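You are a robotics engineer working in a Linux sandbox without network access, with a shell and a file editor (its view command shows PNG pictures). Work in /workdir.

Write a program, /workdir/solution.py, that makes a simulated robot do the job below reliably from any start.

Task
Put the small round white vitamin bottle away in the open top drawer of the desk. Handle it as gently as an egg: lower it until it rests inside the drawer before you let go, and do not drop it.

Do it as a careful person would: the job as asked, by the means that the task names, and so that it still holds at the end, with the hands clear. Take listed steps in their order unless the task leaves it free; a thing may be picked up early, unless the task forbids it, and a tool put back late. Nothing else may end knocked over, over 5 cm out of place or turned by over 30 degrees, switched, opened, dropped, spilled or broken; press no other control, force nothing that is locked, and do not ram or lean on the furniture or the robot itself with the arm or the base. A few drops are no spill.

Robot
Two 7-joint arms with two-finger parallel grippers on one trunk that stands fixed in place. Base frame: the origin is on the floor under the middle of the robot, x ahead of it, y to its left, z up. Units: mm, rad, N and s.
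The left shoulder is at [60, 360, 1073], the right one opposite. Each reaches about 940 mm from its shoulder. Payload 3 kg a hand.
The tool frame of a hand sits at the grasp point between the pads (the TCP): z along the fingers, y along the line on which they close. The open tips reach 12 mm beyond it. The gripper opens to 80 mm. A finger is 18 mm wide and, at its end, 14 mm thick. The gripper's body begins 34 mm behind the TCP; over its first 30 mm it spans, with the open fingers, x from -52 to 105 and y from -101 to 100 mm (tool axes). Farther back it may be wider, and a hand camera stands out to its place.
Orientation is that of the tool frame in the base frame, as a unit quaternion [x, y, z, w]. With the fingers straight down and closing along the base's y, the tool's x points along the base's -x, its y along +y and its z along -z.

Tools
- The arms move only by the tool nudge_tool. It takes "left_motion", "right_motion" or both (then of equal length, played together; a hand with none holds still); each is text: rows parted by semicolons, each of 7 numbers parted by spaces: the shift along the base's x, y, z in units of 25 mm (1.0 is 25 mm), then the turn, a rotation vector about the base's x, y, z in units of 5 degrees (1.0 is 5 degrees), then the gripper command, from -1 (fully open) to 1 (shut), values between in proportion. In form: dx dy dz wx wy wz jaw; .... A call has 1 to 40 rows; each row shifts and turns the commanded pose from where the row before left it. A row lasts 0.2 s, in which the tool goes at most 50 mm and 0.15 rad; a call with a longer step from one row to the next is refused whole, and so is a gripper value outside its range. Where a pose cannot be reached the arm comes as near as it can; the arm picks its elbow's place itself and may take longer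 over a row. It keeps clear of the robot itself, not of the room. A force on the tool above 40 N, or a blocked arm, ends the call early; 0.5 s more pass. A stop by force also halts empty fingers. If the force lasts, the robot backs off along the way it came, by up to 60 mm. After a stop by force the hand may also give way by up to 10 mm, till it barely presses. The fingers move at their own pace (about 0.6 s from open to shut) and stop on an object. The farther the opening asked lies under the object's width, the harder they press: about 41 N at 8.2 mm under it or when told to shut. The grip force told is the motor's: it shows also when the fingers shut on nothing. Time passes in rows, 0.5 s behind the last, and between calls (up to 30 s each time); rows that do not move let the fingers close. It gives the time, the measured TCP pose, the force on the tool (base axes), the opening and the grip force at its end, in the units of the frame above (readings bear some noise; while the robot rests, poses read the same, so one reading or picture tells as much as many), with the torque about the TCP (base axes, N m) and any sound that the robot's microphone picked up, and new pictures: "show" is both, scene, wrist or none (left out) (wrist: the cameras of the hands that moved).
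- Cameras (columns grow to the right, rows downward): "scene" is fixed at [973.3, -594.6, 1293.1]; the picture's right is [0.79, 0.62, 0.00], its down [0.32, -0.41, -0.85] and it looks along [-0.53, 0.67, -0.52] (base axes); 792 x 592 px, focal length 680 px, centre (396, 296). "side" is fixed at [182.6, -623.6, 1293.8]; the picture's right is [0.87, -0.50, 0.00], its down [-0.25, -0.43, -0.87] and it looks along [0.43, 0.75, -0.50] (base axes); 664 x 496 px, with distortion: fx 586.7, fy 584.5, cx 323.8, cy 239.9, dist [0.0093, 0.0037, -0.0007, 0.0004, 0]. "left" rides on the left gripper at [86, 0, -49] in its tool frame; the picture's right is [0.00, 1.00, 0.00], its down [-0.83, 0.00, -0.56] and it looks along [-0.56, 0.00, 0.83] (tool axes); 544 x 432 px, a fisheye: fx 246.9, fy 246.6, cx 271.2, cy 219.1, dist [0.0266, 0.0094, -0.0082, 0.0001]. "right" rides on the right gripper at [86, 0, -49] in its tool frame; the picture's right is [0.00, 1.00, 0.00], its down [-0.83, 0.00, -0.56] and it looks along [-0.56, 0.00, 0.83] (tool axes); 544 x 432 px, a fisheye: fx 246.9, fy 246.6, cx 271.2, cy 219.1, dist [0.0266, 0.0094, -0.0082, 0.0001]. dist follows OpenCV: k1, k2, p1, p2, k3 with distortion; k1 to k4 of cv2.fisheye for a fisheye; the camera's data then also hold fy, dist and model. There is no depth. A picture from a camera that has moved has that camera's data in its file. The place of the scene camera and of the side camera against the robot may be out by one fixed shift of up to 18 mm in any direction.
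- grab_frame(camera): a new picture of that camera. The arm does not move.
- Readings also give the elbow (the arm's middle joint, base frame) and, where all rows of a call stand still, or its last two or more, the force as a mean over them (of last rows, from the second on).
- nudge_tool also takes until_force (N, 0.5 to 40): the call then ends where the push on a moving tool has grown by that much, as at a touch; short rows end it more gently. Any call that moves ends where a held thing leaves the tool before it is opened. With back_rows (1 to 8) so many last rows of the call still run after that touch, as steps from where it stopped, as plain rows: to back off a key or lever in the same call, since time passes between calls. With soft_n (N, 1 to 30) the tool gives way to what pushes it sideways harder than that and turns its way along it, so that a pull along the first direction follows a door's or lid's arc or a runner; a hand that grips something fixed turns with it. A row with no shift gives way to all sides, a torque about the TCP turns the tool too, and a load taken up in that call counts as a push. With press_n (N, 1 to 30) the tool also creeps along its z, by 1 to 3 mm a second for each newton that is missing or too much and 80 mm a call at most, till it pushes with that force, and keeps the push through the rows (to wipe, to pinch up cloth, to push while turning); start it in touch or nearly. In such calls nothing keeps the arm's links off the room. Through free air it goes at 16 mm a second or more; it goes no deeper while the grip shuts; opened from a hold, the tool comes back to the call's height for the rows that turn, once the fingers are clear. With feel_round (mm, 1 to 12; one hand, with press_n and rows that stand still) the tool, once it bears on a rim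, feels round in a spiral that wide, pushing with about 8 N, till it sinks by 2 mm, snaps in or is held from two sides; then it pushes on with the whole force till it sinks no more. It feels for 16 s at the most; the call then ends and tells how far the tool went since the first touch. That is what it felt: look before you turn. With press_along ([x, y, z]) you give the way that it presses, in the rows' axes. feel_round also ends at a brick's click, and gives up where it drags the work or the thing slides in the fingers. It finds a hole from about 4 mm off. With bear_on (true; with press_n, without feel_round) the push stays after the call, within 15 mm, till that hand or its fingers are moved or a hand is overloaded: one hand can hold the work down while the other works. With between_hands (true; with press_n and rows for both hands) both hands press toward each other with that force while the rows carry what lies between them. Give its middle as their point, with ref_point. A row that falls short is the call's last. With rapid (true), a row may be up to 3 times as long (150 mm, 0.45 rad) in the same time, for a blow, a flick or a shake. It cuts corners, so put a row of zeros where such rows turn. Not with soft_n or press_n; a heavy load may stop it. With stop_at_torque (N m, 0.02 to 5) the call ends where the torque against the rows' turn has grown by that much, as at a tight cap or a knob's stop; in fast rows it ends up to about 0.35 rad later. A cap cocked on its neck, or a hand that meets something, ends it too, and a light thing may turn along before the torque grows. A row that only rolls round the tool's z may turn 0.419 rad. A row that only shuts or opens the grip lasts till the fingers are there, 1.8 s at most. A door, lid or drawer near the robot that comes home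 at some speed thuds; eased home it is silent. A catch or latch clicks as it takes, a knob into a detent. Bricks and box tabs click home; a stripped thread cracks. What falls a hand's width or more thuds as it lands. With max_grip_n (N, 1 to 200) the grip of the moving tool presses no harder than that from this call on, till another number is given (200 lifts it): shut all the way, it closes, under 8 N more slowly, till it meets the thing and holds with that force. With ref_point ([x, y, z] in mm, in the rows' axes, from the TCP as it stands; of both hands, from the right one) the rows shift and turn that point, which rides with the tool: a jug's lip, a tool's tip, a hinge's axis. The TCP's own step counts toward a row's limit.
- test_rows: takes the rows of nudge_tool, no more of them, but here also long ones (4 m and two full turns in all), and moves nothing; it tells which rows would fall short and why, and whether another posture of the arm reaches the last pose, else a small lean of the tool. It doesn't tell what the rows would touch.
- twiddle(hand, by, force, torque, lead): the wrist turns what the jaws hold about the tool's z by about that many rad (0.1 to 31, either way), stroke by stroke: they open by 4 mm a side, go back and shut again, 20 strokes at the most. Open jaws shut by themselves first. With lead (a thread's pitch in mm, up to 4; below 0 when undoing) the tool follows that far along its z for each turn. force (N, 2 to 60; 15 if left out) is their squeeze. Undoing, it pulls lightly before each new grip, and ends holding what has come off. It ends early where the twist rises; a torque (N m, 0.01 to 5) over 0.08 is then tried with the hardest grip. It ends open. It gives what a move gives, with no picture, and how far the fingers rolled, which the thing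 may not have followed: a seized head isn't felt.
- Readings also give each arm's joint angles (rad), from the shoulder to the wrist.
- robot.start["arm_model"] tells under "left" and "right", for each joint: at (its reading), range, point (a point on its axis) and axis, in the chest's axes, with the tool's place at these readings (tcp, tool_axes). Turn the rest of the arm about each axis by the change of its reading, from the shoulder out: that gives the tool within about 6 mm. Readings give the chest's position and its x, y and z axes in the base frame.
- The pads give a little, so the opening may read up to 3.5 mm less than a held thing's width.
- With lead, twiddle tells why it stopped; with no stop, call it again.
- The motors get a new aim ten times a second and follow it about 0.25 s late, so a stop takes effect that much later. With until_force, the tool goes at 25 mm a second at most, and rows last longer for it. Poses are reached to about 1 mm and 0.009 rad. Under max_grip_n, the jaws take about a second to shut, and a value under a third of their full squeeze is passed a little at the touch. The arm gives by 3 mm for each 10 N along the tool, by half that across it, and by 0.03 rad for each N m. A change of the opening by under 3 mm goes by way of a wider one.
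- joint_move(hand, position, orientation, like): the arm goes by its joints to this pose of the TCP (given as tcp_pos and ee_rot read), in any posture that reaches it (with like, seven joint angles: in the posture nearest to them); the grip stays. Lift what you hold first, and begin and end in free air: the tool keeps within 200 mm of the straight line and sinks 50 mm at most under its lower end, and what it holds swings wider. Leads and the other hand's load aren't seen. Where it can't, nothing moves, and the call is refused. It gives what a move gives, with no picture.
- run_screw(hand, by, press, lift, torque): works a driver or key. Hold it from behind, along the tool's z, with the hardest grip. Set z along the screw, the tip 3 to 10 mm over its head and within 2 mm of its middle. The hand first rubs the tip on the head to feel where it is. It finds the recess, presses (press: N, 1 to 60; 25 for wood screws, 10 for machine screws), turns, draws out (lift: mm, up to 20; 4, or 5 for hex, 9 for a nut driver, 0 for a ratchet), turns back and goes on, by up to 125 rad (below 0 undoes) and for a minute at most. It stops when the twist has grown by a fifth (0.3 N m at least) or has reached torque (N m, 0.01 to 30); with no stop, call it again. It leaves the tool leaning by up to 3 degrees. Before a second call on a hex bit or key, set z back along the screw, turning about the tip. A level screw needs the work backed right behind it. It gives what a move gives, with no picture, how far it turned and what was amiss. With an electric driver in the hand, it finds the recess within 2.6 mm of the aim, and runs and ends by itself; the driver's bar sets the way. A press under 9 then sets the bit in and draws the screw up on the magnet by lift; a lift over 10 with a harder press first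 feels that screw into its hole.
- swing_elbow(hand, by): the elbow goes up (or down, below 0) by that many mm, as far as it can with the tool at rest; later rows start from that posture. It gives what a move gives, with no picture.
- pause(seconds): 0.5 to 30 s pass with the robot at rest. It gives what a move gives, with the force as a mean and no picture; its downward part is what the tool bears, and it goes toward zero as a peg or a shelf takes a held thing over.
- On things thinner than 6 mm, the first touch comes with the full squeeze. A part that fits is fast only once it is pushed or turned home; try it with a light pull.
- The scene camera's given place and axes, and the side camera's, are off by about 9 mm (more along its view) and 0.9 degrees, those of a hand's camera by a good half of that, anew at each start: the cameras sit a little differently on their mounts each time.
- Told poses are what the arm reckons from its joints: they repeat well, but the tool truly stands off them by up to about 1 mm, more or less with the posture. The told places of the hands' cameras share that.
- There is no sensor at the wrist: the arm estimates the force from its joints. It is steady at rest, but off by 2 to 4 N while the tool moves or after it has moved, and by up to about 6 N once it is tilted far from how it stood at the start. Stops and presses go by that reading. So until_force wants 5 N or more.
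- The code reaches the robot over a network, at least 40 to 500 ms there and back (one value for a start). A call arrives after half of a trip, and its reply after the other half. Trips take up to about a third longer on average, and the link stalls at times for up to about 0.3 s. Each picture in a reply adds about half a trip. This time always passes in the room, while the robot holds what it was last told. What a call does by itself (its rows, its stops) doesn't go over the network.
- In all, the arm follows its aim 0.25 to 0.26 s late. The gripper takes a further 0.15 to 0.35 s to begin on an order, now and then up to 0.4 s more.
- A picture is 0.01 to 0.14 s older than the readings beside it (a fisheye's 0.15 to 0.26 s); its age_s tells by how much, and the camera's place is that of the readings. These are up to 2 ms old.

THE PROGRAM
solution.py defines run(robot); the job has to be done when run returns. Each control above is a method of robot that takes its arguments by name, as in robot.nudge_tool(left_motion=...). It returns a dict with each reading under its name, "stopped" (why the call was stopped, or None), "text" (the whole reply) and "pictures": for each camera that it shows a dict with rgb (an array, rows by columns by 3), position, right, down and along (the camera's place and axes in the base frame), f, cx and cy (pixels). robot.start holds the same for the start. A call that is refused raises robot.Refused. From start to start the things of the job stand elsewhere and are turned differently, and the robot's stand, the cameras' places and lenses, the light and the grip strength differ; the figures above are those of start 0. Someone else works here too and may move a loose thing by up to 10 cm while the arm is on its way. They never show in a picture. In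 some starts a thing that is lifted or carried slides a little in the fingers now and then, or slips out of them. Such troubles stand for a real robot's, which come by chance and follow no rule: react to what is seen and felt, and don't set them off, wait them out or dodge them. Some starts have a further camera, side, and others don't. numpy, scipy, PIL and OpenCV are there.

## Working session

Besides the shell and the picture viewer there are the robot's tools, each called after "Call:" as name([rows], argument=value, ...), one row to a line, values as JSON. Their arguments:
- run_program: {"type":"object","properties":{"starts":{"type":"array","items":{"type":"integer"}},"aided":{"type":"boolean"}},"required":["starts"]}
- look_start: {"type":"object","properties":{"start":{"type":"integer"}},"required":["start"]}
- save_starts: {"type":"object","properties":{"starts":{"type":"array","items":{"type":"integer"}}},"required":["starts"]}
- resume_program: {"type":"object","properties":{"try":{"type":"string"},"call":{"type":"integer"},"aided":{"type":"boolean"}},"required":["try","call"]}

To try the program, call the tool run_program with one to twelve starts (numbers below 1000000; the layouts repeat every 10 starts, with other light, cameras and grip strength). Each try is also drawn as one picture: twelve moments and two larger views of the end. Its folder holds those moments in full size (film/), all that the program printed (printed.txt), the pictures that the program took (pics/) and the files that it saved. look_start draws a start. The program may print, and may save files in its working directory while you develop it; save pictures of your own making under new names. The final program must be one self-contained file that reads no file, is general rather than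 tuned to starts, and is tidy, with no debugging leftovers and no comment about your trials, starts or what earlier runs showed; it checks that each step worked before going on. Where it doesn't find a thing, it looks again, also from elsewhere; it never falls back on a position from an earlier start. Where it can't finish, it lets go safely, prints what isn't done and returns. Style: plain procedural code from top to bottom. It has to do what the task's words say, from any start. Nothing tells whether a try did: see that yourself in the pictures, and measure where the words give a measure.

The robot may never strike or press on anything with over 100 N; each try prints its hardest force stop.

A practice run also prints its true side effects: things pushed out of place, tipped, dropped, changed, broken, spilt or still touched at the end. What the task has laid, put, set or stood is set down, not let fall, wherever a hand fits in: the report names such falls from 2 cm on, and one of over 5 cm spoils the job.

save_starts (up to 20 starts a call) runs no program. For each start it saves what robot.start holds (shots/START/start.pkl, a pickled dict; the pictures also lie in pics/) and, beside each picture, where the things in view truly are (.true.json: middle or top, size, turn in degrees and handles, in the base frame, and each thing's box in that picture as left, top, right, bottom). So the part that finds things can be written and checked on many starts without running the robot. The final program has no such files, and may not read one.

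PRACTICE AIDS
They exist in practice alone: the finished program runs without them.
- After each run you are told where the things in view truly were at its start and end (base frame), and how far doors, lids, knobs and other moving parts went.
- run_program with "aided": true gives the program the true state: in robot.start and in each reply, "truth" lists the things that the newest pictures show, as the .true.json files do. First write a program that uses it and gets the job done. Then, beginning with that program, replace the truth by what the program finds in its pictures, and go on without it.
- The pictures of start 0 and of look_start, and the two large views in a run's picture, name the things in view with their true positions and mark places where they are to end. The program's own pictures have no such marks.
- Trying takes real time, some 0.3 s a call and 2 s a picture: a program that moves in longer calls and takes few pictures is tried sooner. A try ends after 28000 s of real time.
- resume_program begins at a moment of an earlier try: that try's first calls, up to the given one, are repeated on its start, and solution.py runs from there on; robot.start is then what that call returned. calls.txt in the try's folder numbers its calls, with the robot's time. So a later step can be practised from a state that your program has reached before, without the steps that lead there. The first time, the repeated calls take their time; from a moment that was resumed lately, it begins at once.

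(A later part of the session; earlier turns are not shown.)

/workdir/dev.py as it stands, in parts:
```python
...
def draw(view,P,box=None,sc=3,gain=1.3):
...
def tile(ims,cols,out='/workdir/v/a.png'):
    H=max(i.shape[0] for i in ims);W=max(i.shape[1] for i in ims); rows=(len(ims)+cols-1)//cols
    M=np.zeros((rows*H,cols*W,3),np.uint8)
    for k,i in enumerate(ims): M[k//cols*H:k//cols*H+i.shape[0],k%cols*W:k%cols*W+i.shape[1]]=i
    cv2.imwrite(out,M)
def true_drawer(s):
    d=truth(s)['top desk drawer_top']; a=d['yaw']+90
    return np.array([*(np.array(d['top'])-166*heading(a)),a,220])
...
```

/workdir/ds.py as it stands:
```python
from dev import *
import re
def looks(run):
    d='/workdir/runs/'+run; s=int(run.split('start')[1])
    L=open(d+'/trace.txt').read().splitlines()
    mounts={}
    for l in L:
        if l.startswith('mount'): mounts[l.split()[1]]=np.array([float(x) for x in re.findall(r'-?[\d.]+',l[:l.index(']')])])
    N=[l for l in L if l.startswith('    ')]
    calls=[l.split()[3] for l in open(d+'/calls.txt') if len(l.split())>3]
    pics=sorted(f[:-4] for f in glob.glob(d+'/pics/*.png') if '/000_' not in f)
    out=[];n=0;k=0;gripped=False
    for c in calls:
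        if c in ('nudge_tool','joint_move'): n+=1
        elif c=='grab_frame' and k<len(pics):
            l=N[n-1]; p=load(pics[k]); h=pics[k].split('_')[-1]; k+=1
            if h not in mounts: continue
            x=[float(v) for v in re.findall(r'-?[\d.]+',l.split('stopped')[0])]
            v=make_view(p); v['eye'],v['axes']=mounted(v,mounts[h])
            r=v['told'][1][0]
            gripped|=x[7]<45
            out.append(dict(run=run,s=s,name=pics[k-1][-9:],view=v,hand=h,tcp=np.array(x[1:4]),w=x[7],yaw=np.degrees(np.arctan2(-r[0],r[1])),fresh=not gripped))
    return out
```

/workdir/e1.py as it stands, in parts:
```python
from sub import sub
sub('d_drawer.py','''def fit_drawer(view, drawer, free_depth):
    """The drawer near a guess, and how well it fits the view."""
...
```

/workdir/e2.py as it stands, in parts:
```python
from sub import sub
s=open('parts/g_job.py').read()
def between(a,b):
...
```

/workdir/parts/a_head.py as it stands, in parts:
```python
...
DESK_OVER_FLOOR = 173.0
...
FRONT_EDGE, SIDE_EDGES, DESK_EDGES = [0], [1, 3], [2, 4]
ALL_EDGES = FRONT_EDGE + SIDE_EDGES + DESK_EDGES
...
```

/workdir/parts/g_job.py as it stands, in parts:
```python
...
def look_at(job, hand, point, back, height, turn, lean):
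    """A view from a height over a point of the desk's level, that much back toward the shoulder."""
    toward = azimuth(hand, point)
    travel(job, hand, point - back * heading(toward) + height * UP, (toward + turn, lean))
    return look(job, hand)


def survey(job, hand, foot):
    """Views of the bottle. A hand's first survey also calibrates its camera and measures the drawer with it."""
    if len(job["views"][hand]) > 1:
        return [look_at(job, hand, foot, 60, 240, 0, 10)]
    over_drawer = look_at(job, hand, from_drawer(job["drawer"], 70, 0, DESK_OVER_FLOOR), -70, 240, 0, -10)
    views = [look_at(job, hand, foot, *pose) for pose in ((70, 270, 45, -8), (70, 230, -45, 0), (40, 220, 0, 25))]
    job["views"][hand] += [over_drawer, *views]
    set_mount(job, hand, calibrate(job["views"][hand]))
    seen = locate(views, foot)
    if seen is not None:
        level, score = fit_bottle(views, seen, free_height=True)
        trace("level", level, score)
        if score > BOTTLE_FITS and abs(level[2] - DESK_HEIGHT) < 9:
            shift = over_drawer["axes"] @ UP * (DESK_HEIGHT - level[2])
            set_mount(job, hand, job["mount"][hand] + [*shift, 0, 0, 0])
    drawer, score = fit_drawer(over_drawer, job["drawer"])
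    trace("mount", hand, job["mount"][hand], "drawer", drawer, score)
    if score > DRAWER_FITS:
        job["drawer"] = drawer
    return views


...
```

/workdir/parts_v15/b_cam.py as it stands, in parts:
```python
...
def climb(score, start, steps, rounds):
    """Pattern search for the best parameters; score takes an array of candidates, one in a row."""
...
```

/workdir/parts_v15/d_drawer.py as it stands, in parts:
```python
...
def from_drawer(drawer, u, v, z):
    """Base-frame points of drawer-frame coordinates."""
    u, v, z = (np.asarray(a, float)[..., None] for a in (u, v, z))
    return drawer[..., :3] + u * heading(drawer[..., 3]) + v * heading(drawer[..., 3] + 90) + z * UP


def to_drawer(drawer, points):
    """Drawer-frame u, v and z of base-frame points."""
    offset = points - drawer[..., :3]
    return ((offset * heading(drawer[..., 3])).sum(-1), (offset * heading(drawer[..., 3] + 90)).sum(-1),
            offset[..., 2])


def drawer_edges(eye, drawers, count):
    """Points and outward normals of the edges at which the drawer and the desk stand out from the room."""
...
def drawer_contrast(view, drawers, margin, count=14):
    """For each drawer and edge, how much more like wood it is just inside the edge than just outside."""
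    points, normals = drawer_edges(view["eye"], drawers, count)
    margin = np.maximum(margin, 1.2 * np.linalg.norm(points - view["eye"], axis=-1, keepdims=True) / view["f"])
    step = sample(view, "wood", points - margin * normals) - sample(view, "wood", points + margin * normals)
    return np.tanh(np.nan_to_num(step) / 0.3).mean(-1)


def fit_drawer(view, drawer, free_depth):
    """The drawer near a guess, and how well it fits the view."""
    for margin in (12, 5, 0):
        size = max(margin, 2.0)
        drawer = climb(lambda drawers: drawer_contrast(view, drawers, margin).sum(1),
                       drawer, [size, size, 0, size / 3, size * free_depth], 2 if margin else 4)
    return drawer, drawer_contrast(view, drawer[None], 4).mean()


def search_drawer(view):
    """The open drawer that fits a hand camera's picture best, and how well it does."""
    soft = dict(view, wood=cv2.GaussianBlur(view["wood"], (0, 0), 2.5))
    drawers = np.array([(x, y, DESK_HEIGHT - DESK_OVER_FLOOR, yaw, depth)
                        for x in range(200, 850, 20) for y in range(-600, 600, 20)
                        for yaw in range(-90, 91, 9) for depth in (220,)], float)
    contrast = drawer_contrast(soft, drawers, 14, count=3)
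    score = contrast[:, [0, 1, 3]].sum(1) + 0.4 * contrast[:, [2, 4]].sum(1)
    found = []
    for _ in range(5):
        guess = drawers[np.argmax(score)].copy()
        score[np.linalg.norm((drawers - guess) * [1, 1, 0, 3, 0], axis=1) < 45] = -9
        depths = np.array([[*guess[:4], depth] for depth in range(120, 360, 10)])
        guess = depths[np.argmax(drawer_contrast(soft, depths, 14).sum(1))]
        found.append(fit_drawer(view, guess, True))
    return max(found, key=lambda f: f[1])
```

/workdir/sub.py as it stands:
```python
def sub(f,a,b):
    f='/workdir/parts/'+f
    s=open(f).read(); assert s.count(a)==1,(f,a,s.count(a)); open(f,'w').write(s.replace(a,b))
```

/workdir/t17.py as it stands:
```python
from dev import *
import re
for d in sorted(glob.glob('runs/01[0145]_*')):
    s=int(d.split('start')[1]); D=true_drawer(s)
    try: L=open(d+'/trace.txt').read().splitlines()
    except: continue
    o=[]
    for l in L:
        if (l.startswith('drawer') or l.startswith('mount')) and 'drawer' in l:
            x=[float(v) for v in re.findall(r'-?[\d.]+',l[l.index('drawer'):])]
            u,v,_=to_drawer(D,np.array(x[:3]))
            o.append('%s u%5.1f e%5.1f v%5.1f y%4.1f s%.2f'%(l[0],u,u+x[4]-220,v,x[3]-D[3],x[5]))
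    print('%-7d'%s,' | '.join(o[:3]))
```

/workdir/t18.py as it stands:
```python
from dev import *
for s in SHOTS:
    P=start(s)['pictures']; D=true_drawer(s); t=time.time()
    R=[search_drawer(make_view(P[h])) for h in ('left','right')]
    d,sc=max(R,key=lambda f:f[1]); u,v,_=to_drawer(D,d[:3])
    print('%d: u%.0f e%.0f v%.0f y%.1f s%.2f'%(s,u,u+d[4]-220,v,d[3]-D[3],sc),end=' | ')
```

Call:
run_program(starts=[777776,90213,131,138,129,600085])

```text
start 777776: the program ran to its end; ended at 87 s after 37 calls; force stops 0; side effects: none; picture: runs/016_start777776/film.png
truly, at the start (base frame, mm): vitamin bottle middle [706.0, 155.0, 788.0], turned -84.0 degrees; top desk drawer top [747.0, -82.0, 567.0], turned -45.0 degrees; lid middle [706.0, 155.0, 830.0], turned -84.0 degrees; drinking straw middle [630.0, 543.0, 844.0], turned -47.0 degrees; ballpoint pen middle [635.0, 446.0, 746.0], turned 14.0 degrees; plastic cup middle [647.0, 538.0, 820.0], turned -45.0 degrees; felt marker middle [619.0, 470.0, 746.0], turned -66.0 degrees; spare keycap middle [684.0, 438.0, 745.0], turned -10.0 degrees; marker cap middle [669.0, 492.0, 747.0], turned -66.0 degrees; short pen middle [575.0, 511.0, 743.0], turned 73.0 degrees; earbud case lid middle [544.0, 534.0, 751.0], turned to -0.0 degrees (shut 0.0, open 105.0); empty earbud case middle [544.0, 534.0, 744.0], turned -15.0 degrees
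truly, at the end (base frame, mm): vitamin bottle middle [693.0, -139.0, 615.0], turned -79.0 degrees; top desk drawer top [747.0, -82.0, 567.0], turned -45.0 degrees; lid middle [693.0, -139.0, 657.0], turned -79.0 degrees; top desk drawer middle [726.0, -102.0, 609.0], slid to 280.0 (shut 0.0, open 290.0); drinking straw middle [630.0, 543.0, 844.0], turned -47.0 degrees; plastic cup middle [647.0, 538.0, 820.0], turned -45.0 degrees; earbud case lid middle [544.0, 534.0, 751.0], turned to -0.0 degrees (shut 0.0, open 105.0); eraser middle [723.0, -114.0, 573.0], turned -46.0 degrees; usb stick middle [665.0, -163.0, 571.0], turned -50.0 degrees; empty earbud case middle [544.0, 534.0, 744.0], turned -15.0 degrees; highlighter middle [771.0, -57.0, 576.0], turned -42.0 degrees; short pen middle [575.0, 511.0, 743.0], turned 73.0 degrees; felt marker middle [619.0, 470.0, 746.0], turned -66.0 degrees; ballpoint pen middle [635.0, 446.0, 746.0], turned 14.0 degrees; memory stick middle [592.0, 585.0, 745.0], turned 155.0 degrees; usb stick middle [829.0, -8.0, 571.0], turned -38.0 degrees
truly, parts that move: earbud case lid turns from 0 (shut) to 105 (open) degrees: -0 at the start, -0 to -0 on the way, -0 at the end; top desk drawer slides from 0 (shut) to 290 (open) mm: 280 at the start, 280 to 280 on the way, 280 at the end; low d synth key slides from 0 (shut) to 6 (open) mm: -0 at the start, -0 to -0 on the way, -0 at the end; low c synth key slides from 0 (shut) to 6 (open) mm: -0 at the start, -0 to -0 on the way, -0 at the end; low e synth key slides from 0 (shut) to 6 (open) mm: -0 at the start, -0 to -0 on the way, -0 at the end; low f synth key slides from 0 (shut) to 6 (open) mm: -0 at the start, -0 to -0 on the way, -0 at the end; low g synth key slides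 from 0 (shut) to 6 (open) mm: -0 at the start, -0 to -0 on the way, -0 at the end; low a synth key slides from 0 (shut) to 6 (open) mm: -0 at the start, -0 to -0 on the way, -0 at the end
The bottle stands in the drawer.

start 90213: the program ran to its end; ended at 88 s after 39 calls; force stops 0; side effects: none; picture: runs/016_start90213/film.png
truly, at the start (base frame, mm): vitamin bottle middle [825.0, 52.0, 788.0], turned 6.0 degrees; top desk drawer top [520.0, -236.0, 567.0], turned -90.0 degrees; desk mat middle [820.0, -550.0, 741.0], turned -90.0 degrees; control key middle [886.0, -490.0, 765.0], slid to -0.0 (shut 0.0, open 4.0); system key middle [885.0, -514.0, 765.0], slid to -0.0 (shut 0.0, open 4.0)
truly, at the end (base frame, mm): vitamin bottle middle [441.0, -240.0, 615.0], turned 28.0 degrees; top desk drawer top [520.0, -236.0, 567.0], turned -90.0 degrees; lid middle [441.0, -240.0, 657.0], turned 28.0 degrees; top desk drawer middle [491.0, -236.0, 609.0], slid to 280.0 (shut 0.0, open 290.0); eraser middle [480.0, -242.0, 573.0], turned -91.0 degrees; usb stick middle [405.0, -236.0, 571.0], turned -95.0 degrees; highlighter middle [555.0, -236.0, 576.0], turned -87.0 degrees; usb stick middle [630.0, -242.0, 571.0], turned -83.0 degrees
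truly, parts that move: control key slides from 0 (shut) to 4 (open) mm: -0 at the start, -0 to -0 on the way, -0 at the end; system key slides from 0 (shut) to 4 (open) mm: -0 at the start, -0 to -0 on the way, -0 at the end; top desk drawer slides from 0 (shut) to 290 (open) mm: 280 at the start, 280 to 280 on the way, 280 at the end; low c synth key slides from 0 (shut) to 6 (open) mm: -0 at the start, -0 to -0 on the way, -0 at the end; low d synth key slides from 0 (shut) to 6 (open) mm: -0 at the start, -0 to -0 on the way, -0 at the end; low c sharp synth key slides from 0 (shut) to 6 (open) mm: -0 at the start, -0 to -0 on the way, -0 at the end; low e synth key slides from 0 (shut) to 6 (open) mm: -0 at the start, -0 to -0 on the way, -0 at the end; earbud case lid turns from 0 (shut) to 105 (open) degrees: -0 at the start, -0 to -0 on the way, -0 at the end
The bottle stands in the drawer.

start 131: the program ran to its end; ended at 122 s after 58 calls; force stops 0; side effects: none; picture: runs/016_start131/film.png
truly, at the start (base frame, mm): vitamin bottle middle [861.0, 85.0, 788.0], turned -58.0 degrees; top desk drawer top [570.0, -186.0, 567.0], turned -90.0 degrees; lid middle [861.0, 85.0, 830.0], turned -58.0 degrees
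truly, at the end (base frame, mm): vitamin bottle middle [491.0, -189.0, 615.0], turned 141.0 degrees; top desk drawer top [570.0, -186.0, 567.0], turned -90.0 degrees; lid middle [491.0, -189.0, 657.0], turned 141.0 degrees; top desk drawer middle [541.0, -186.0, 609.0], slid to 280.0 (shut 0.0, open 290.0); eraser middle [530.0, -192.0, 573.0], turned -91.0 degrees; usb stick middle [455.0, -186.0, 571.0], turned -95.0 degrees; highlighter middle [605.0, -186.0, 576.0], turned -87.0 degrees; usb stick middle [680.0, -192.0, 571.0], turned -83.0 degrees
truly, parts that move: top desk drawer slides from 0 (shut) to 290 (open) mm: 280 at the start, 280 to 280 on the way, 280 at the end; low c synth key slides from 0 (shut) to 6 (open) mm: -0 at the start, -0 to -0 on the way, -0 at the end; low d synth key slides from 0 (shut) to 6 (open) mm: -0 at the start, -0 to -0 on the way, -0 at the end; earbud case lid turns from 0 (shut) to 105 (open) degrees: -0 at the start, -0 to -0 on the way, -0 at the end; low e synth key slides from 0 (shut) to 6 (open) mm: -0 at the start, -0 to -0 on the way, -0 at the end; low c sharp synth key slides from 0 (shut) to 6 (open) mm: -0 at the start, -0 to -0 on the way, -0 at the end; low f synth key slides from 0 (shut) to 6 (open) mm: -0 at the start, -0 to -0 on the way, -0 at the end; low d sharp synth key slides from 0 (shut) to 6 (open) mm: -0 at the start, -0 to -0 on the way, -0 at the end
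The bottle stands in the drawer.

start 138: the program ran to its end; ended at 144 s after 69 calls; force stops 0; side effects: none; picture: runs/016_start138/film.png
truly, at the start (base frame, mm): vitamin bottle middle [571.0, 342.0, 788.0], turned 105.0 degrees; top desk drawer top [782.0, -46.0, 567.0], turned -45.0 degrees; lid middle [571.0, 342.0, 830.0], turned 105.0 degrees; drinking straw middle [665.0, 579.0, 844.0], turned -47.0 degrees; ballpoint pen middle [670.0, 481.0, 746.0], turned 14.0 degrees; felt marker middle [654.0, 505.0, 746.0], turned -66.0 degrees; spare keycap middle [720.0, 474.0, 745.0], turned -10.0 degrees; plastic cup middle [682.0, 574.0, 820.0], turned -45.0 degrees; short pen middle [610.0, 547.0, 743.0], turned 73.0 degrees; marker cap middle [704.0, 527.0, 747.0], turned -66.0 degrees; earbud case lid middle [579.0, 569.0, 751.0], turned to -0.0 degrees (shut 0.0, open 105.0); empty earbud case middle [579.0, 569.0, 744.0], turned -15.0 degrees
truly, at the end (base frame, mm): vitamin bottle middle [732.0, -107.0, 615.0], turned 85.0 degrees; top desk drawer top [782.0, -46.0, 567.0], turned -45.0 degrees; lid middle [732.0, -107.0, 657.0], turned 85.0 degrees; top desk drawer middle [762.0, -67.0, 609.0], slid to 280.0 (shut 0.0, open 290.0); eraser middle [758.0, -79.0, 573.0], turned -46.0 degrees; usb stick middle [701.0, -128.0, 571.0], turned -50.0 degrees; drinking straw middle [665.0, 579.0, 844.0], turned -47.0 degrees; highlighter middle [807.0, -22.0, 576.0], turned -42.0 degrees; earbud case lid middle [579.0, 569.0, 751.0], turned to -0.0 degrees (shut 0.0, open 105.0); empty earbud case middle [579.0, 569.0, 744.0], turned -15.0 degrees; plastic cup middle [682.0, 574.0, 820.0], turned -45.0 degrees; short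 pen middle [610.0, 547.0, 743.0], turned 73.0 degrees; felt marker middle [654.0, 505.0, 746.0], turned -66.0 degrees; ballpoint pen middle [670.0, 481.0, 746.0], turned 14.0 degrees
truly, parts that move: earbud case lid turns from 0 (shut) to 105 (open) degrees: -0 at the start, -0 to -0 on the way, -0 at the end; top desk drawer slides from 0 (shut) to 290 (open) mm: 280 at the start, 280 to 280 on the way, 280 at the end; low c synth key slides from 0 (shut) to 6 (open) mm: -0 at the start, -0 to -0 on the way, -0 at the end; low d synth key slides from 0 (shut) to 6 (open) mm: -0 at the start, -0 to -0 on the way, -0 at the end; low e synth key slides from 0 (shut) to 6 (open) mm: -0 at the start, -0 to -0 on the way, -0 at the end; low a synth key slides from 0 (shut) to 6 (open) mm: -0 at the start, -0 to -0 on the way, -0 at the end; low g synth key slides from 0 (shut) to 6 (open) mm: -0 at the start, -0 to -0 on the way, -0 at the end; middle d synth key slides from 0 (shut) to 6 (open) mm: -0 at the start, -0 to -0 on the way, -0 at the end
The bottle stands in the drawer.

start 129: the program ran to its end; ended at 82 s after 37 calls; force stops 0; side effects: none; picture: runs/016_start129/film.png
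truly, at the start (base frame, mm): vitamin bottle middle [849.0, 334.0, 788.0], turned 53.0 degrees; top desk drawer top [747.0, -11.0, 567.0], turned -45.0 degrees; drinking straw middle [630.0, 614.0, 844.0], turned -47.0 degrees; ballpoint pen middle [635.0, 516.0, 746.0], turned 14.0 degrees; felt marker middle [619.0, 540.0, 746.0], turned -66.0 degrees; plastic cup middle [647.0, 609.0, 820.0], turned -45.0 degrees; spare keycap middle [685.0, 509.0, 745.0], turned -10.0 degrees; lid middle [849.0, 334.0, 830.0], turned 53.0 degrees; short pen middle [575.0, 582.0, 743.0], turned 73.0 degrees; earbud case lid middle [544.0, 605.0, 751.0], turned to -0.0 degrees (shut 0.0, open 105.0); empty earbud case middle [544.0, 605.0, 744.0], turned -15.0 degrees; marker cap middle [669.0, 562.0, 747.0], turned -66.0 degrees
truly, at the end (base frame, mm): vitamin bottle middle [697.0, -73.0, 615.0], turned 43.0 degrees; top desk drawer top [747.0, -11.0, 567.0], turned -45.0 degrees; lid middle [697.0, -73.0, 657.0], turned 43.0 degrees; top desk drawer middle [726.0, -32.0, 609.0], slid to 280.0 (shut 0.0, open 290.0); eraser middle [723.0, -44.0, 573.0], turned -46.0 degrees; usb stick middle [665.0, -93.0, 571.0], turned -50.0 degrees; highlighter middle [771.0, 13.0, 576.0], turned -42.0 degrees; usb stick middle [829.0, 62.0, 571.0], turned -38.0 degrees
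truly, parts that move: earbud case lid turns from 0 (shut) to 105 (open) degrees: -0 at the start, -0 to -0 on the way, -0 at the end; top desk drawer slides from 0 (shut) to 290 (open) mm: 280 at the start, 280 to 280 on the way, 280 at the end; low c synth key slides from 0 (shut) to 6 (open) mm: -0 at the start, -0 to -0 on the way, -0 at the end; low d synth key slides from 0 (shut) to 6 (open) mm: -0 at the start, -0 to -0 on the way, -0 at the end; low e synth key slides from 0 (shut) to 6 (open) mm: -0 at the start, -0 to -0 on the way, -0 at the end; low c sharp synth key slides from 0 (shut) to 6 (open) mm: -0 at the start, -0 to -0 on the way, -0 at the end; low f synth key slides from 0 (shut) to 6 (open) mm: -0 at the start, -0 to -0 on the way, -0 at the end; low d sharp synth key slides from 0 (shut) to 6 (open) mm: -0 at the start, -0 to -0 on the way, -0 at the end
The bottle stands in the drawer.

start 600085: the program ran to its end; ended at 1798 s after 699 calls; force stops 0; side effects: none; picture: runs/016_start600085/film.png
truly, at the start (base frame, mm): vitamin bottle middle [646.0, 95.0, 788.0], turned -14.0 degrees; top desk drawer top [711.0, -117.0, 567.0], turned -45.0 degrees; lid middle [646.0, 95.0, 830.0], turned -14.0 degrees; drinking straw middle [594.0, 508.0, 844.0], turned -47.0 degrees; ballpoint pen middle [599.0, 410.0, 746.0], turned 14.0 degrees; spare keycap middle [649.0, 403.0, 745.0], turned -10.0 degrees; plastic cup middle [611.0, 503.0, 820.0], turned -45.0 degrees; felt marker middle [584.0, 435.0, 746.0], turned -66.0 degrees; marker cap middle [633.0, 457.0, 747.0], turned -66.0 degrees; short pen middle [539.0, 476.0, 743.0], turned 73.0 degrees; earbud case lid middle [508.0, 499.0, 751.0], turned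 to -0.0 degrees (shut 0.0, open 105.0)
truly, at the end (base frame, mm): vitamin bottle middle [652.0, 89.0, 788.0], turned -13.0 degrees; top desk drawer top [711.0, -117.0, 567.0], turned -45.0 degrees; lid middle [652.0, 89.0, 830.0], turned -13.0 degrees; drinking straw middle [594.0, 508.0, 844.0], turned -47.0 degrees; spare keycap middle [649.0, 403.0, 745.0], turned -10.0 degrees; ballpoint pen middle [599.0, 410.0, 746.0], turned 14.0 degrees; top desk drawer middle [691.0, -137.0, 609.0], slid to 280.0 (shut 0.0, open 290.0); plastic cup middle [611.0, 503.0, 820.0], turned -45.0 degrees; usb stick middle [793.0, -44.0, 571.0], turned -38.0 degrees; highlighter middle [736.0, -92.0, 576.0], turned -42.0 degrees; low d synth key middle [933.0, 307.0, 777.0], slid to -0.0 (shut 0.0, open 6.0); low c synth key middle [920.0, 324.0, 777.0], slid to -0.0 (shut 0.0, open 6.0); earbud case lid middle [508.0, 499.0, 751.0], turned to -0.0 degrees (shut 0.0, open 105.0); felt marker middle [584.0, 435.0, 746.0], turned -66.0 degrees; low e synth key middle [951.0, 297.0, 777.0], slid to -0.0 (shut 0.0, open 6.0); empty earbud case middle [508.0, 499.0, 744.0], turned -15.0 degrees
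truly, parts that move: earbud case lid turns from 0 (shut) to 105 (open) degrees: -0 at the start, -0 to -0 on the way, -0 at the end; top desk drawer slides from 0 (shut) to 290 (open) mm: 280 at the start, 280 to 280 on the way, 280 at the end; low d synth key slides from 0 (shut) to 6 (open) mm: -0 at the start, -0 to -0 on the way, -0 at the end; low c synth key slides from 0 (shut) to 6 (open) mm: -0 at the start, -0 to -0 on the way, -0 at the end; low e synth key slides from 0 (shut) to 6 (open) mm: -0 at the start, -0 to -0 on the way, -0 at the end; low g synth key slides from 0 (shut) to 6 (open) mm: -0 at the start, -0 to -0 on the way, -0 at the end; low a synth key slides from 0 (shut) to 6 (open) mm: -0 at the start, -0 to -0 on the way, -0 at the end; middle d synth key slides from 0 (shut) to 6 (open) mm: -0 at the start, -0 to -0 on the way, -0 at the end
Not done: the bottle could not be taken.
```

```bash
cd /workdir && sed -i "s/runs\/01\[0145\]_\*/runs\/'+sys.argv[1]+'_*/" t17.py && python t17.py 016; python rep.py 016 | cut -c1-420; cat > t19.py <<'E'
from ds import *
ims=[]
for run in sorted(r.split('/')[-1] for r in glob.glob('runs/'+sys.argv[1]+'_*')):
    l=looks(run)[0]; D=true_drawer(l['s']); v=l['view']
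    P,N=drawer_edges(v['eye'],D[None],14)
    print(run,l['name'],l['tcp'],drawer_contrast(v,D[None],4), 'eye',to_drawer(D,v['eye']))
    ims.append(draw(v,P.reshape(-1,3),box=(0,0,544),sc=1.0,gain=1.4)[:432])
tile(ims,3)
E
python t19.py 016
```

```text
129     d u -8.9 e-11.1 v  1.5 y-0.5 s0.81 | m u -1.9 e -0.9 v  0.9 y-0.1 s0.83 | d u -1.9 e -0.9 v  0.2 y 0.2 s0.97
131     d u 10.3 e 11.3 v -7.6 y 0.3 s0.79 | m u  0.2 e -0.3 v -0.4 y 0.0 s0.92 | d u  0.2 e -0.3 v -0.4 y-0.1 s0.99
138     d u  1.2 e  5.2 v-11.5 y 0.1 s0.79 | m u  2.0 e  0.7 v  1.7 y 0.1 s0.82 | m u -0.0 e  1.0 v  1.0 y-0.1 s0.90
600085  d u 27.4 e 10.2 v -1.3 y-0.4 s0.81 | m u 85.7 e -0.1 v -1.0 y 0.0 s0.77 | d u 85.7 e -0.1 v  1.5 y-1.4 s0.92
777776  d u 20.8 e -5.0 v  3.6 y 0.1 s0.78 | m u  0.0 e  5.0 v -1.4 y 1.1 s0.86 | d u -0.0 e  5.0 v  1.1 y-0.3 s0.98
90213   d u  6.0 e  4.0 v  1.5 y 0.3 s0.69 | m u  1.5 e  1.0 v -0.5 y 0.1 s0.87 | d u  1.5 e  1.0 v -0.0 y 0.1 s0.97
016_start129 P:l,-162,-5,T lv738.31 P:l,-131,-10,T btw0.65 grip room25.3 u89.0 v-8 T-0.1 pads [0.92 0.19 0.11] fin0.96 | j3 0.7 j7 -2.2
016_start131 P:l,-18,25,F lv741.31 P:l,-18,20,F btw0.74 grip T-0.1 pads [0.89 0.28 0.31] again P:l,-21,0,T btw0.98 grip room24.9 u86.0 v-3 T0.0 pads [0.85 0.27 0.16] fin0.96 | j3 0.6 j7 -2.3
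016_start138 P:l,-0,0,F lv743.75 P:l,-1,0,F btw0.97 grip T-0.1 pads [0.96 0.28 0.15] again P:r,-133,-15,T lv738.69 P:r,-133,-15,T btw0.65 grip room25.7 u88.5 v-8 T-0.2 pads [0.88 0.22 0.05] fin0.95 | j3 1.1 j7 -3.4
016_start600085 P:r,37,0,T lv739.25 P:r,-12,0,T btw0.92 grip room0.0 u38.0 v-0 room0.0 u38.0 v0 room0.0 u38.0 v0 room0.0 u38.0 v0 room0.0 u38.0 v-0 room0.0 u38.0 v0 off[0.55, 2.47, 0.4, 0.48] T0.2 pads [0.92 0.22 0.2 ] again P:r,-12,0,T btw0.92 grip room0.0 u38.0 v-0 room0.0 u38.0 v-0 room0.0 u38.0 v0 room0.0 u38.0 v-0 room0.0 u38.0 v0 room0.0 u38.0 v-0 off[2.31, 1.37, -0.3, 0.35] T-0.1 pads [0.92 0.23 0.21] again P:
016_start777776 P:r,-141,-15,T lv739.06 P:r,208,-15,T btw0.83 grip room25.2 u88.0 v-4 T0.1 pads [0.93 0.16 0.09] fin0.89 | j3 0.4 j7 -3.4
016_start90213 P:l,-202,-15,T lv741.69 P:l,-201,-15,T btw0.8 grip room25.2 u86.5 v-3 T-0.1 pads [0.94 0.14 0.13] fin0.97 | j3 0.5 j7 -3.0
016_start129 /006_left [663.9 -78.5 980.1] [[0.87 0.86 0.91 0.76 0.72]] eye (54.54158226604856, 76.69864360371909, array(467.79))
016_start131 /006_left [ 514.2 -232.3  979.6] [[0.94 0.91 0.95 0.84 0.96]] eye (61.502725999999996, 19.58107999999999, array(477.39))
016_start138 /006_left [663.3 -78.9 979.2] [[0.91 0.77 0.76 0.62 0.97]] eye (44.46140599049452, 137.94950295387687, array(467.58))
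016_start600085 006_right [ 730.6 -145.8  980.1] [[0.84 0.87 0.85 0.87 0.93]] eye (84.45914572725795, -1.3207580875308764, array(477.17))
016_start777776 006_right [ 757.2 -109.4  980. ] [[0.82 0.89 0.84 0.89 0.86]] eye (87.04992557655584, 3.2839651121763893, array(480.96))
016_start90213 /006_left [ 454.8 -273.7  979.8] [[0.85 0.9  0.89 0.83 0.82]] eye (62.87302400000004, 25.503856000000017, array(474.45))
```

View /workdir/v/a.png

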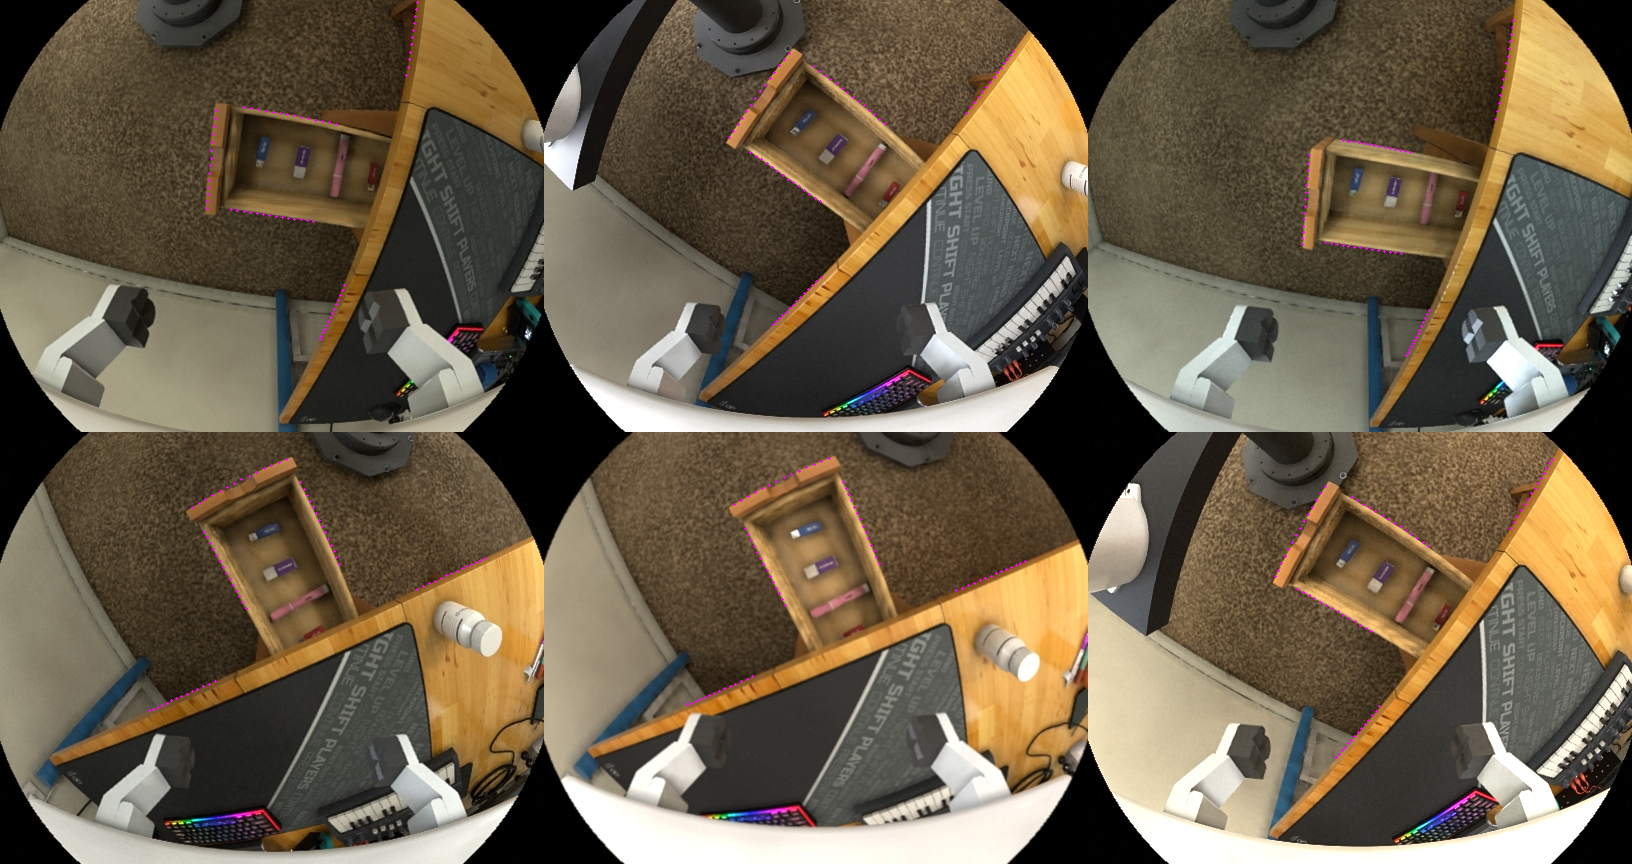

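```bash
cd /workdir && cat > e3.py <<'E'
from sub import sub
sub('d_drawer.py',open('parts/d_drawer.py').read().split('def fit_drawer')[1].split('def search_drawer')[0].join(['def fit_drawer','']),
'''def altered(drawer, changes):
    """Drawers with the front panel moved inward, all moved to the left, turned, and the desk's edge moved back."""
    front, left, turn, back = changes.T
    return np.column_stack([from_drawer(drawer, front, left, 0), drawer[3] + turn, drawer[4] + back - front])


def fit_drawer(view, drawer, edges):
    """The drawer near a guess, and how well those edges fit. Only the edges that are named are moved."""
    for margin, scale in ((12, 1), (5, 0.4), (0, 0.1)):
        for named, change in ((SIDE_EDGES, (0, 36, 0, 0)), (DESK_EDGES, (0, 0, 0, 90)),
                              (edges, (0, 0, 6, 0)), (FRONT_EDGE, (90, 0, 0, 0))):
            if set(named) <= set(edges):
                drawers = altered(drawer, np.linspace(-scale, scale, 37)[:, None] * change)
                drawer = drawers[np.argmax(drawer_contrast(view, drawers, margin)[:, named].sum(1))]
    return drawer, drawer_contrast(view, drawer[None], 4)[0, edges].mean()


''')
sub('d_drawer.py','''        depths = np.array([[*guess[:4], depth] for depth in range(120, 360, 10)])
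        guess = depths[np.argmax(drawer_contrast(soft, depths, 14).sum(1))]
        found.append(fit_drawer(view, guess))
''','''        found.append(fit_drawer(view, guess, ALL_EDGES))
''')
sub('g_job.py','fit_drawer(over_drawer, job["drawer"])','fit_drawer(over_drawer, job["drawer"], ALL_EDGES)')
E
python e3.py; python t18.py; echo; cat > t20.py <<'E'
from ds import *
rng=np.random.default_rng(0)
def err(D,d):
    u,v,_=to_drawer(D,d[:3]); return [u,u+d[4]-220,v,d[3]-D[3]]
for run in sorted(r.split('/')[-1] for r in glob.glob('runs/'+sys.argv[1]+'_*')):
    Ls=looks(run); l=Ls[0]; D=true_drawer(l['s']); E=[]
    for k in range(30):
        g=altered(D,rng.uniform(-1,1,(1,4))*[70,22,3,35])[0]
        d,sc=fit_drawer(l['view'],g,ALL_EDGES); E.append(err(D,d)+[sc])
    E=np.array(E); print(run,'over',E.min(0),E.max(0))
    if run.endswith(('600085','138')): continue
    l=[l for l in Ls if l['w']<45 and 780<l['tcp'][2]<810][0]; E=[]
    for k in range(30):
        g=altered(D,rng.uniform(-1,1,(1,4))*[8,12,2,8])[0]
        d,sc=fit_drawer(l['view'],g,SIDE_EDGES); E.append(err(D,d)+[sc])
    E=np.array(E); print(run,'close',E.min(0),E.max(0))
E
python t20.py 016
```

```text
0: u3 e1 v-3 y0.5 s0.81 | 1: u3 e5 v5 y-0.3 s0.84 | 2: u0 e2 v-1 y-0.5 s0.77 | 3: u12 e4 v-8 y0.3 s0.74 | 4: u-3 e4 v6 y-0.7 s0.93 | 5: u0 e-3 v-3 y-0.6 s0.90 | 6: u-7 e-7 v-6 y0.7 s0.84 | 7: u-2 e-10 v5 y-0.7 s0.83 | 8: u-6 e-1 v-5 y-0.2 s0.78 | 9: u-3 e-8 v0 y0.0 s0.77 | 10: u-7 e-9 v-1 y-0.2 s0.87 | 11: u77 e-13 v-2 y-0.1 s0.72 | 12: u-1 e1 v9 y-0.7 s0.87 | 13: u-3 e-7 v-3 y0.2 s0.81 | 14: u-2 e-6 v3 y0.1 s0.89 | 15: u11 e15 v-2 y0.1 s0.81 | 16: u7 e2 v-13 y0.5 s0.80 | 17: u-8 e-12 v-6 y-0.2 s0.87 | 18: u-0 e-1 v3 y0.1 s0.82 | 19: u-7 e-6 v1 y-0.6 s0.81 | 40: u5 e4 v-4 y-0.2 s0.80 | 41: u-7 e-3 v9 y0.1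 s0.73 | 42: u6 e8 v1 y-0.6 s0.82 | 43: u-3 e-2 v-1 y0.5 s0.81 | 44: u-0 e0 v-8 y-0.4 s0.92 | 45: u-1 e-3 v-1 y-0.2 s0.88 | 46: u-6 e-4 v-0 y-0.3 s0.86 | 47: u3 e3 v6 y-0.6 s0.92 | 48: u-17 e-16 v2 y-0.3 s0.79 | 49: u-0 e-2 v-2 y0.1 s0.85 | 50: u0 e5 v3 y-0.6 s0.91 | 51: u-10 e-9 v5 y-0.0 s0.83 | 52: u-2 e3 v2 y0.4 s0.84 | 53: u102 e-3 v1 y0.2 s0.66 | 54: u1 e4 v5 y-0.7 s0.92 | 55: u3 e4 v-2 y0.1 s0.87 | 56: u-0 e-1 v-1 y-0.3 s0.91 | 57: u-6 e-9 v-1 y0.1 s0.86 | 58: u-6 e-5 v-1 y-1.3 s0.83 | 59: u-5 e2 v4 y0.1 s0.89 | 
016_start129 over [-2.49 -1.09 -1.17 -1.42  0.73] [-1.62  6.    3.26  1.37  0.83]
016_start129 close [-7.54 -7.13 -2.87 -0.86  0.96] [7.22 8.11 2.15 2.92 0.98]
016_start131 over [-0.46 -0.47 -2.85 -0.01  0.84] [ 0.51  6.94 -0.18  1.54  0.92]
016_start131 close [-7.54 -8.1  -3.95 -1.24  0.93] [7.73 6.08 1.76 1.81 0.99]
016_start138 over [ 1.43  0.34 -0.64  0.02  0.82] [2.07 7.92 1.69 1.64 0.83]
016_start600085 over [-0.03 -0.41 -2.64 -0.07  0.84] [ 0.48  5.03 -0.61  1.11  0.88]
016_start777776 over [-0.39 -0.46 -1.31 -0.06  0.85] [0.24 4.96 0.28 1.04 0.86]
016_start777776 close [-7.   -7.9  -3.02 -0.72  0.95] [7.18 6.32 1.85 1.96 0.98]
016_start90213 over [ 0.99  0.76 -1.82 -1.22  0.79] [1.73 7.05 1.42 1.29 0.87]
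016_start90213 close [-7.84 -7.66 -2.95 -0.9   0.94] [8.13 7.49 1.83 1.93 0.97]
```

```bash
cd /workdir && cat > e4.py <<'E'
from sub import sub
sub('d_drawer.py',open('parts/d_drawer.py').read().split('def fit_drawer')[1].split('def search_drawer')[0].join(['def fit_drawer','']),
'''def scan_edge(view, drawer, edges, change, margin):
    """The drawer, altered by up to that change either way, at which those edges stand out most."""
    drawers = altered(drawer, np.linspace(-1, 1, 61)[:, None] * change)
    return drawers[np.argmax(drawer_contrast(view, drawers, margin)[:, edges].sum(1))]


def fit_drawer(view, guess, edges):
    """The drawer near a guess, and how well those edges fit. The side walls tell nothing about its length."""
    change, lengthwise = np.zeros(4), edges == ALL_EDGES
    for margin in (12, 5, 0):
        change = climb(lambda changes: drawer_contrast(view, altered(guess, changes), margin)[:, edges].sum(1),
                       change, max(margin, 2) * np.array([lengthwise, 1, 1 / 3, lengthwise]), 2 if margin else 4)
    drawer = altered(guess, change[None])
    return drawer[0], drawer_contrast(view, drawer, 4)[0, edges].mean()


''')
sub('d_drawer.py','''        found.append(fit_drawer(view, guess, ALL_EDGES))
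''','''        found.append(fit_drawer(view, scan_edge(soft, guess, DESK_EDGES, (0, 0, 0, 120), 14), ALL_EDGES))
''')
sub('g_job.py','''    drawer, score = fit_drawer(over_drawer, job["drawer"], ALL_EDGES)
''','''    guess = scan_edge(over_drawer, job["drawer"], FRONT_EDGE, (120, 0, 0, 0), 10)
    drawer, score = fit_drawer(over_drawer, guess, ALL_EDGES)
''')
sub('g_job.py','''    over_drawer = look_at(job, hand, from_drawer(job["drawer"], 70, 0, DESK_OVER_FLOOR), -70, 240, 0, -10)
''','''    before_desk = from_drawer(job["drawer"], job["drawer"][4] - 150, 0, DESK_OVER_FLOOR)
    over_drawer = look_at(job, hand, before_desk, -70, 240, 0, -10)
''')
E
python e4.py; python t18.py; echo; sed -i 's/d,sc=fit_drawer(l\[.view.\],g,ALL_EDGES)/d,sc=fit_drawer(l["view"],scan_edge(l["view"],g,FRONT_EDGE,(120,0,0,0),10),ALL_EDGES)/; s/\[70,22,3,35\]/[110,18,1.5,20]/' t20.py; python t20.py 016
```

```text
0: u3 e1 v-3 y0.5 s0.81 | 1: u3 e5 v4 y-0.3 s0.84 | 2: u0 e2 v-1 y-0.6 s0.77 | 3: u12 e4 v-8 y0.3 s0.74 | 4: u-3 e5 v6 y-0.8 s0.93 | 5: u0 e-3 v-3 y-0.6 s0.90 | 6: u-6 e-7 v-6 y0.7 s0.84 | 7: u-2 e-10 v5 y-0.8 s0.83 | 8: u-6 e-1 v-5 y-0.2 s0.78 | 9: u-3 e-8 v1 y0.1 s0.77 | 10: u-6 e-9 v-1 y-0.2 s0.87 | 11: u-9 e-4 v-12 y0.0 s0.70 | 12: u-1 e1 v10 y-0.8 s0.87 | 13: u-2 e-7 v-3 y0.2 s0.81 | 14: u-2 e-6 v3 y0.1 s0.89 | 15: u11 e14 v-2 y0.1 s0.81 | 16: u7 e2 v-13 y0.5 s0.80 | 17: u-8 e-12 v-6 y-0.2 s0.87 | 18: u-0 e-1 v3 y0.1 s0.82 | 19: u-7 e-6 v1 y-0.7 s0.81 | 40: u5 e4 v-3 y-0.2 s0.80 | 41: u-7 e-3 v9 y0.1 s0.73 | 42: u6 e8 v1 y-0.6 s0.82 | 43: u-3 e-2 v-1 y0.5 s0.81 | 44: u-0 e0 v-8 y-0.4 s0.92 | 45: u-0 e-3 v-1 y-0.2 s0.88 | 46: u-5 e-3 v0 y-0.5 s0.86 | 47: u3 e3 v6 y-0.7 s0.92 | 48: u-18 e-16 v2 y-0.3 s0.79 | 49: u-0 e-2 v-2 y0.1 s0.85 | 50: u1 e5 v3 y-0.8 s0.91 | 51: u-9 e-9 v5 y-0.1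 s0.84 | 52: u-1 e3 v2 y0.4 s0.84 | 53: u-0 e-3 v1 y0.2 s0.60 | 54: u1 e4 v4 y-0.7 s0.92 | 55: u3 e3 v-2 y0.1 s0.87 | 56: u0 e-0 v-1 y-0.2 s0.91 | 57: u-6 e-8 v-1 y0.1 s0.86 | 58: u-6 e-6 v-0 y-1.3 s0.83 | 59: u-5 e2 v3 y0.1 s0.89 | 
016_start129 over [-1.95 -0.91  0.79 -0.11  0.83] [-1.74 -0.62  1.1  -0.03  0.83]
016_start129 close [-7.68 -7.29 -0.14 -0.04  0.96] [6.93 7.92 0.55 0.38 0.98]
016_start131 over [ 0.16 -0.33 -0.67 -0.01  0.92] [ 0.4  -0.08 -0.39  0.08  0.92]
016_start131 close [-7.57 -8.23 -0.7  -0.32  0.98] [7.76 6.08 0.09 0.16 0.99]
016_start138 over [ 1.53  0.35 -0.9   0.01  0.82] [1.98 7.93 1.75 1.68 0.82]
016_start600085 over [ 0.2  -0.24 -0.99 -0.07  0.87] [ 0.44  0.01 -0.66  0.01  0.88]
016_start777776 over [-0.22 -0.31 -1.5  -0.08  0.86] [0.01 5.13 0.12 1.1  0.86]
016_start777776 close [-7.08 -8.13  0.64 -0.36  0.97] [ 7.06  6.22  1.15 -0.03  0.98]
016_start90213 over [ 1.36  0.84 -0.52  0.01  0.87] [ 1.65  1.1  -0.26  0.09  0.87]
016_start90213 close [-7.89 -7.76  0.01 -0.29  0.96] [7.94 7.37 0.68 0.09 0.97]
```

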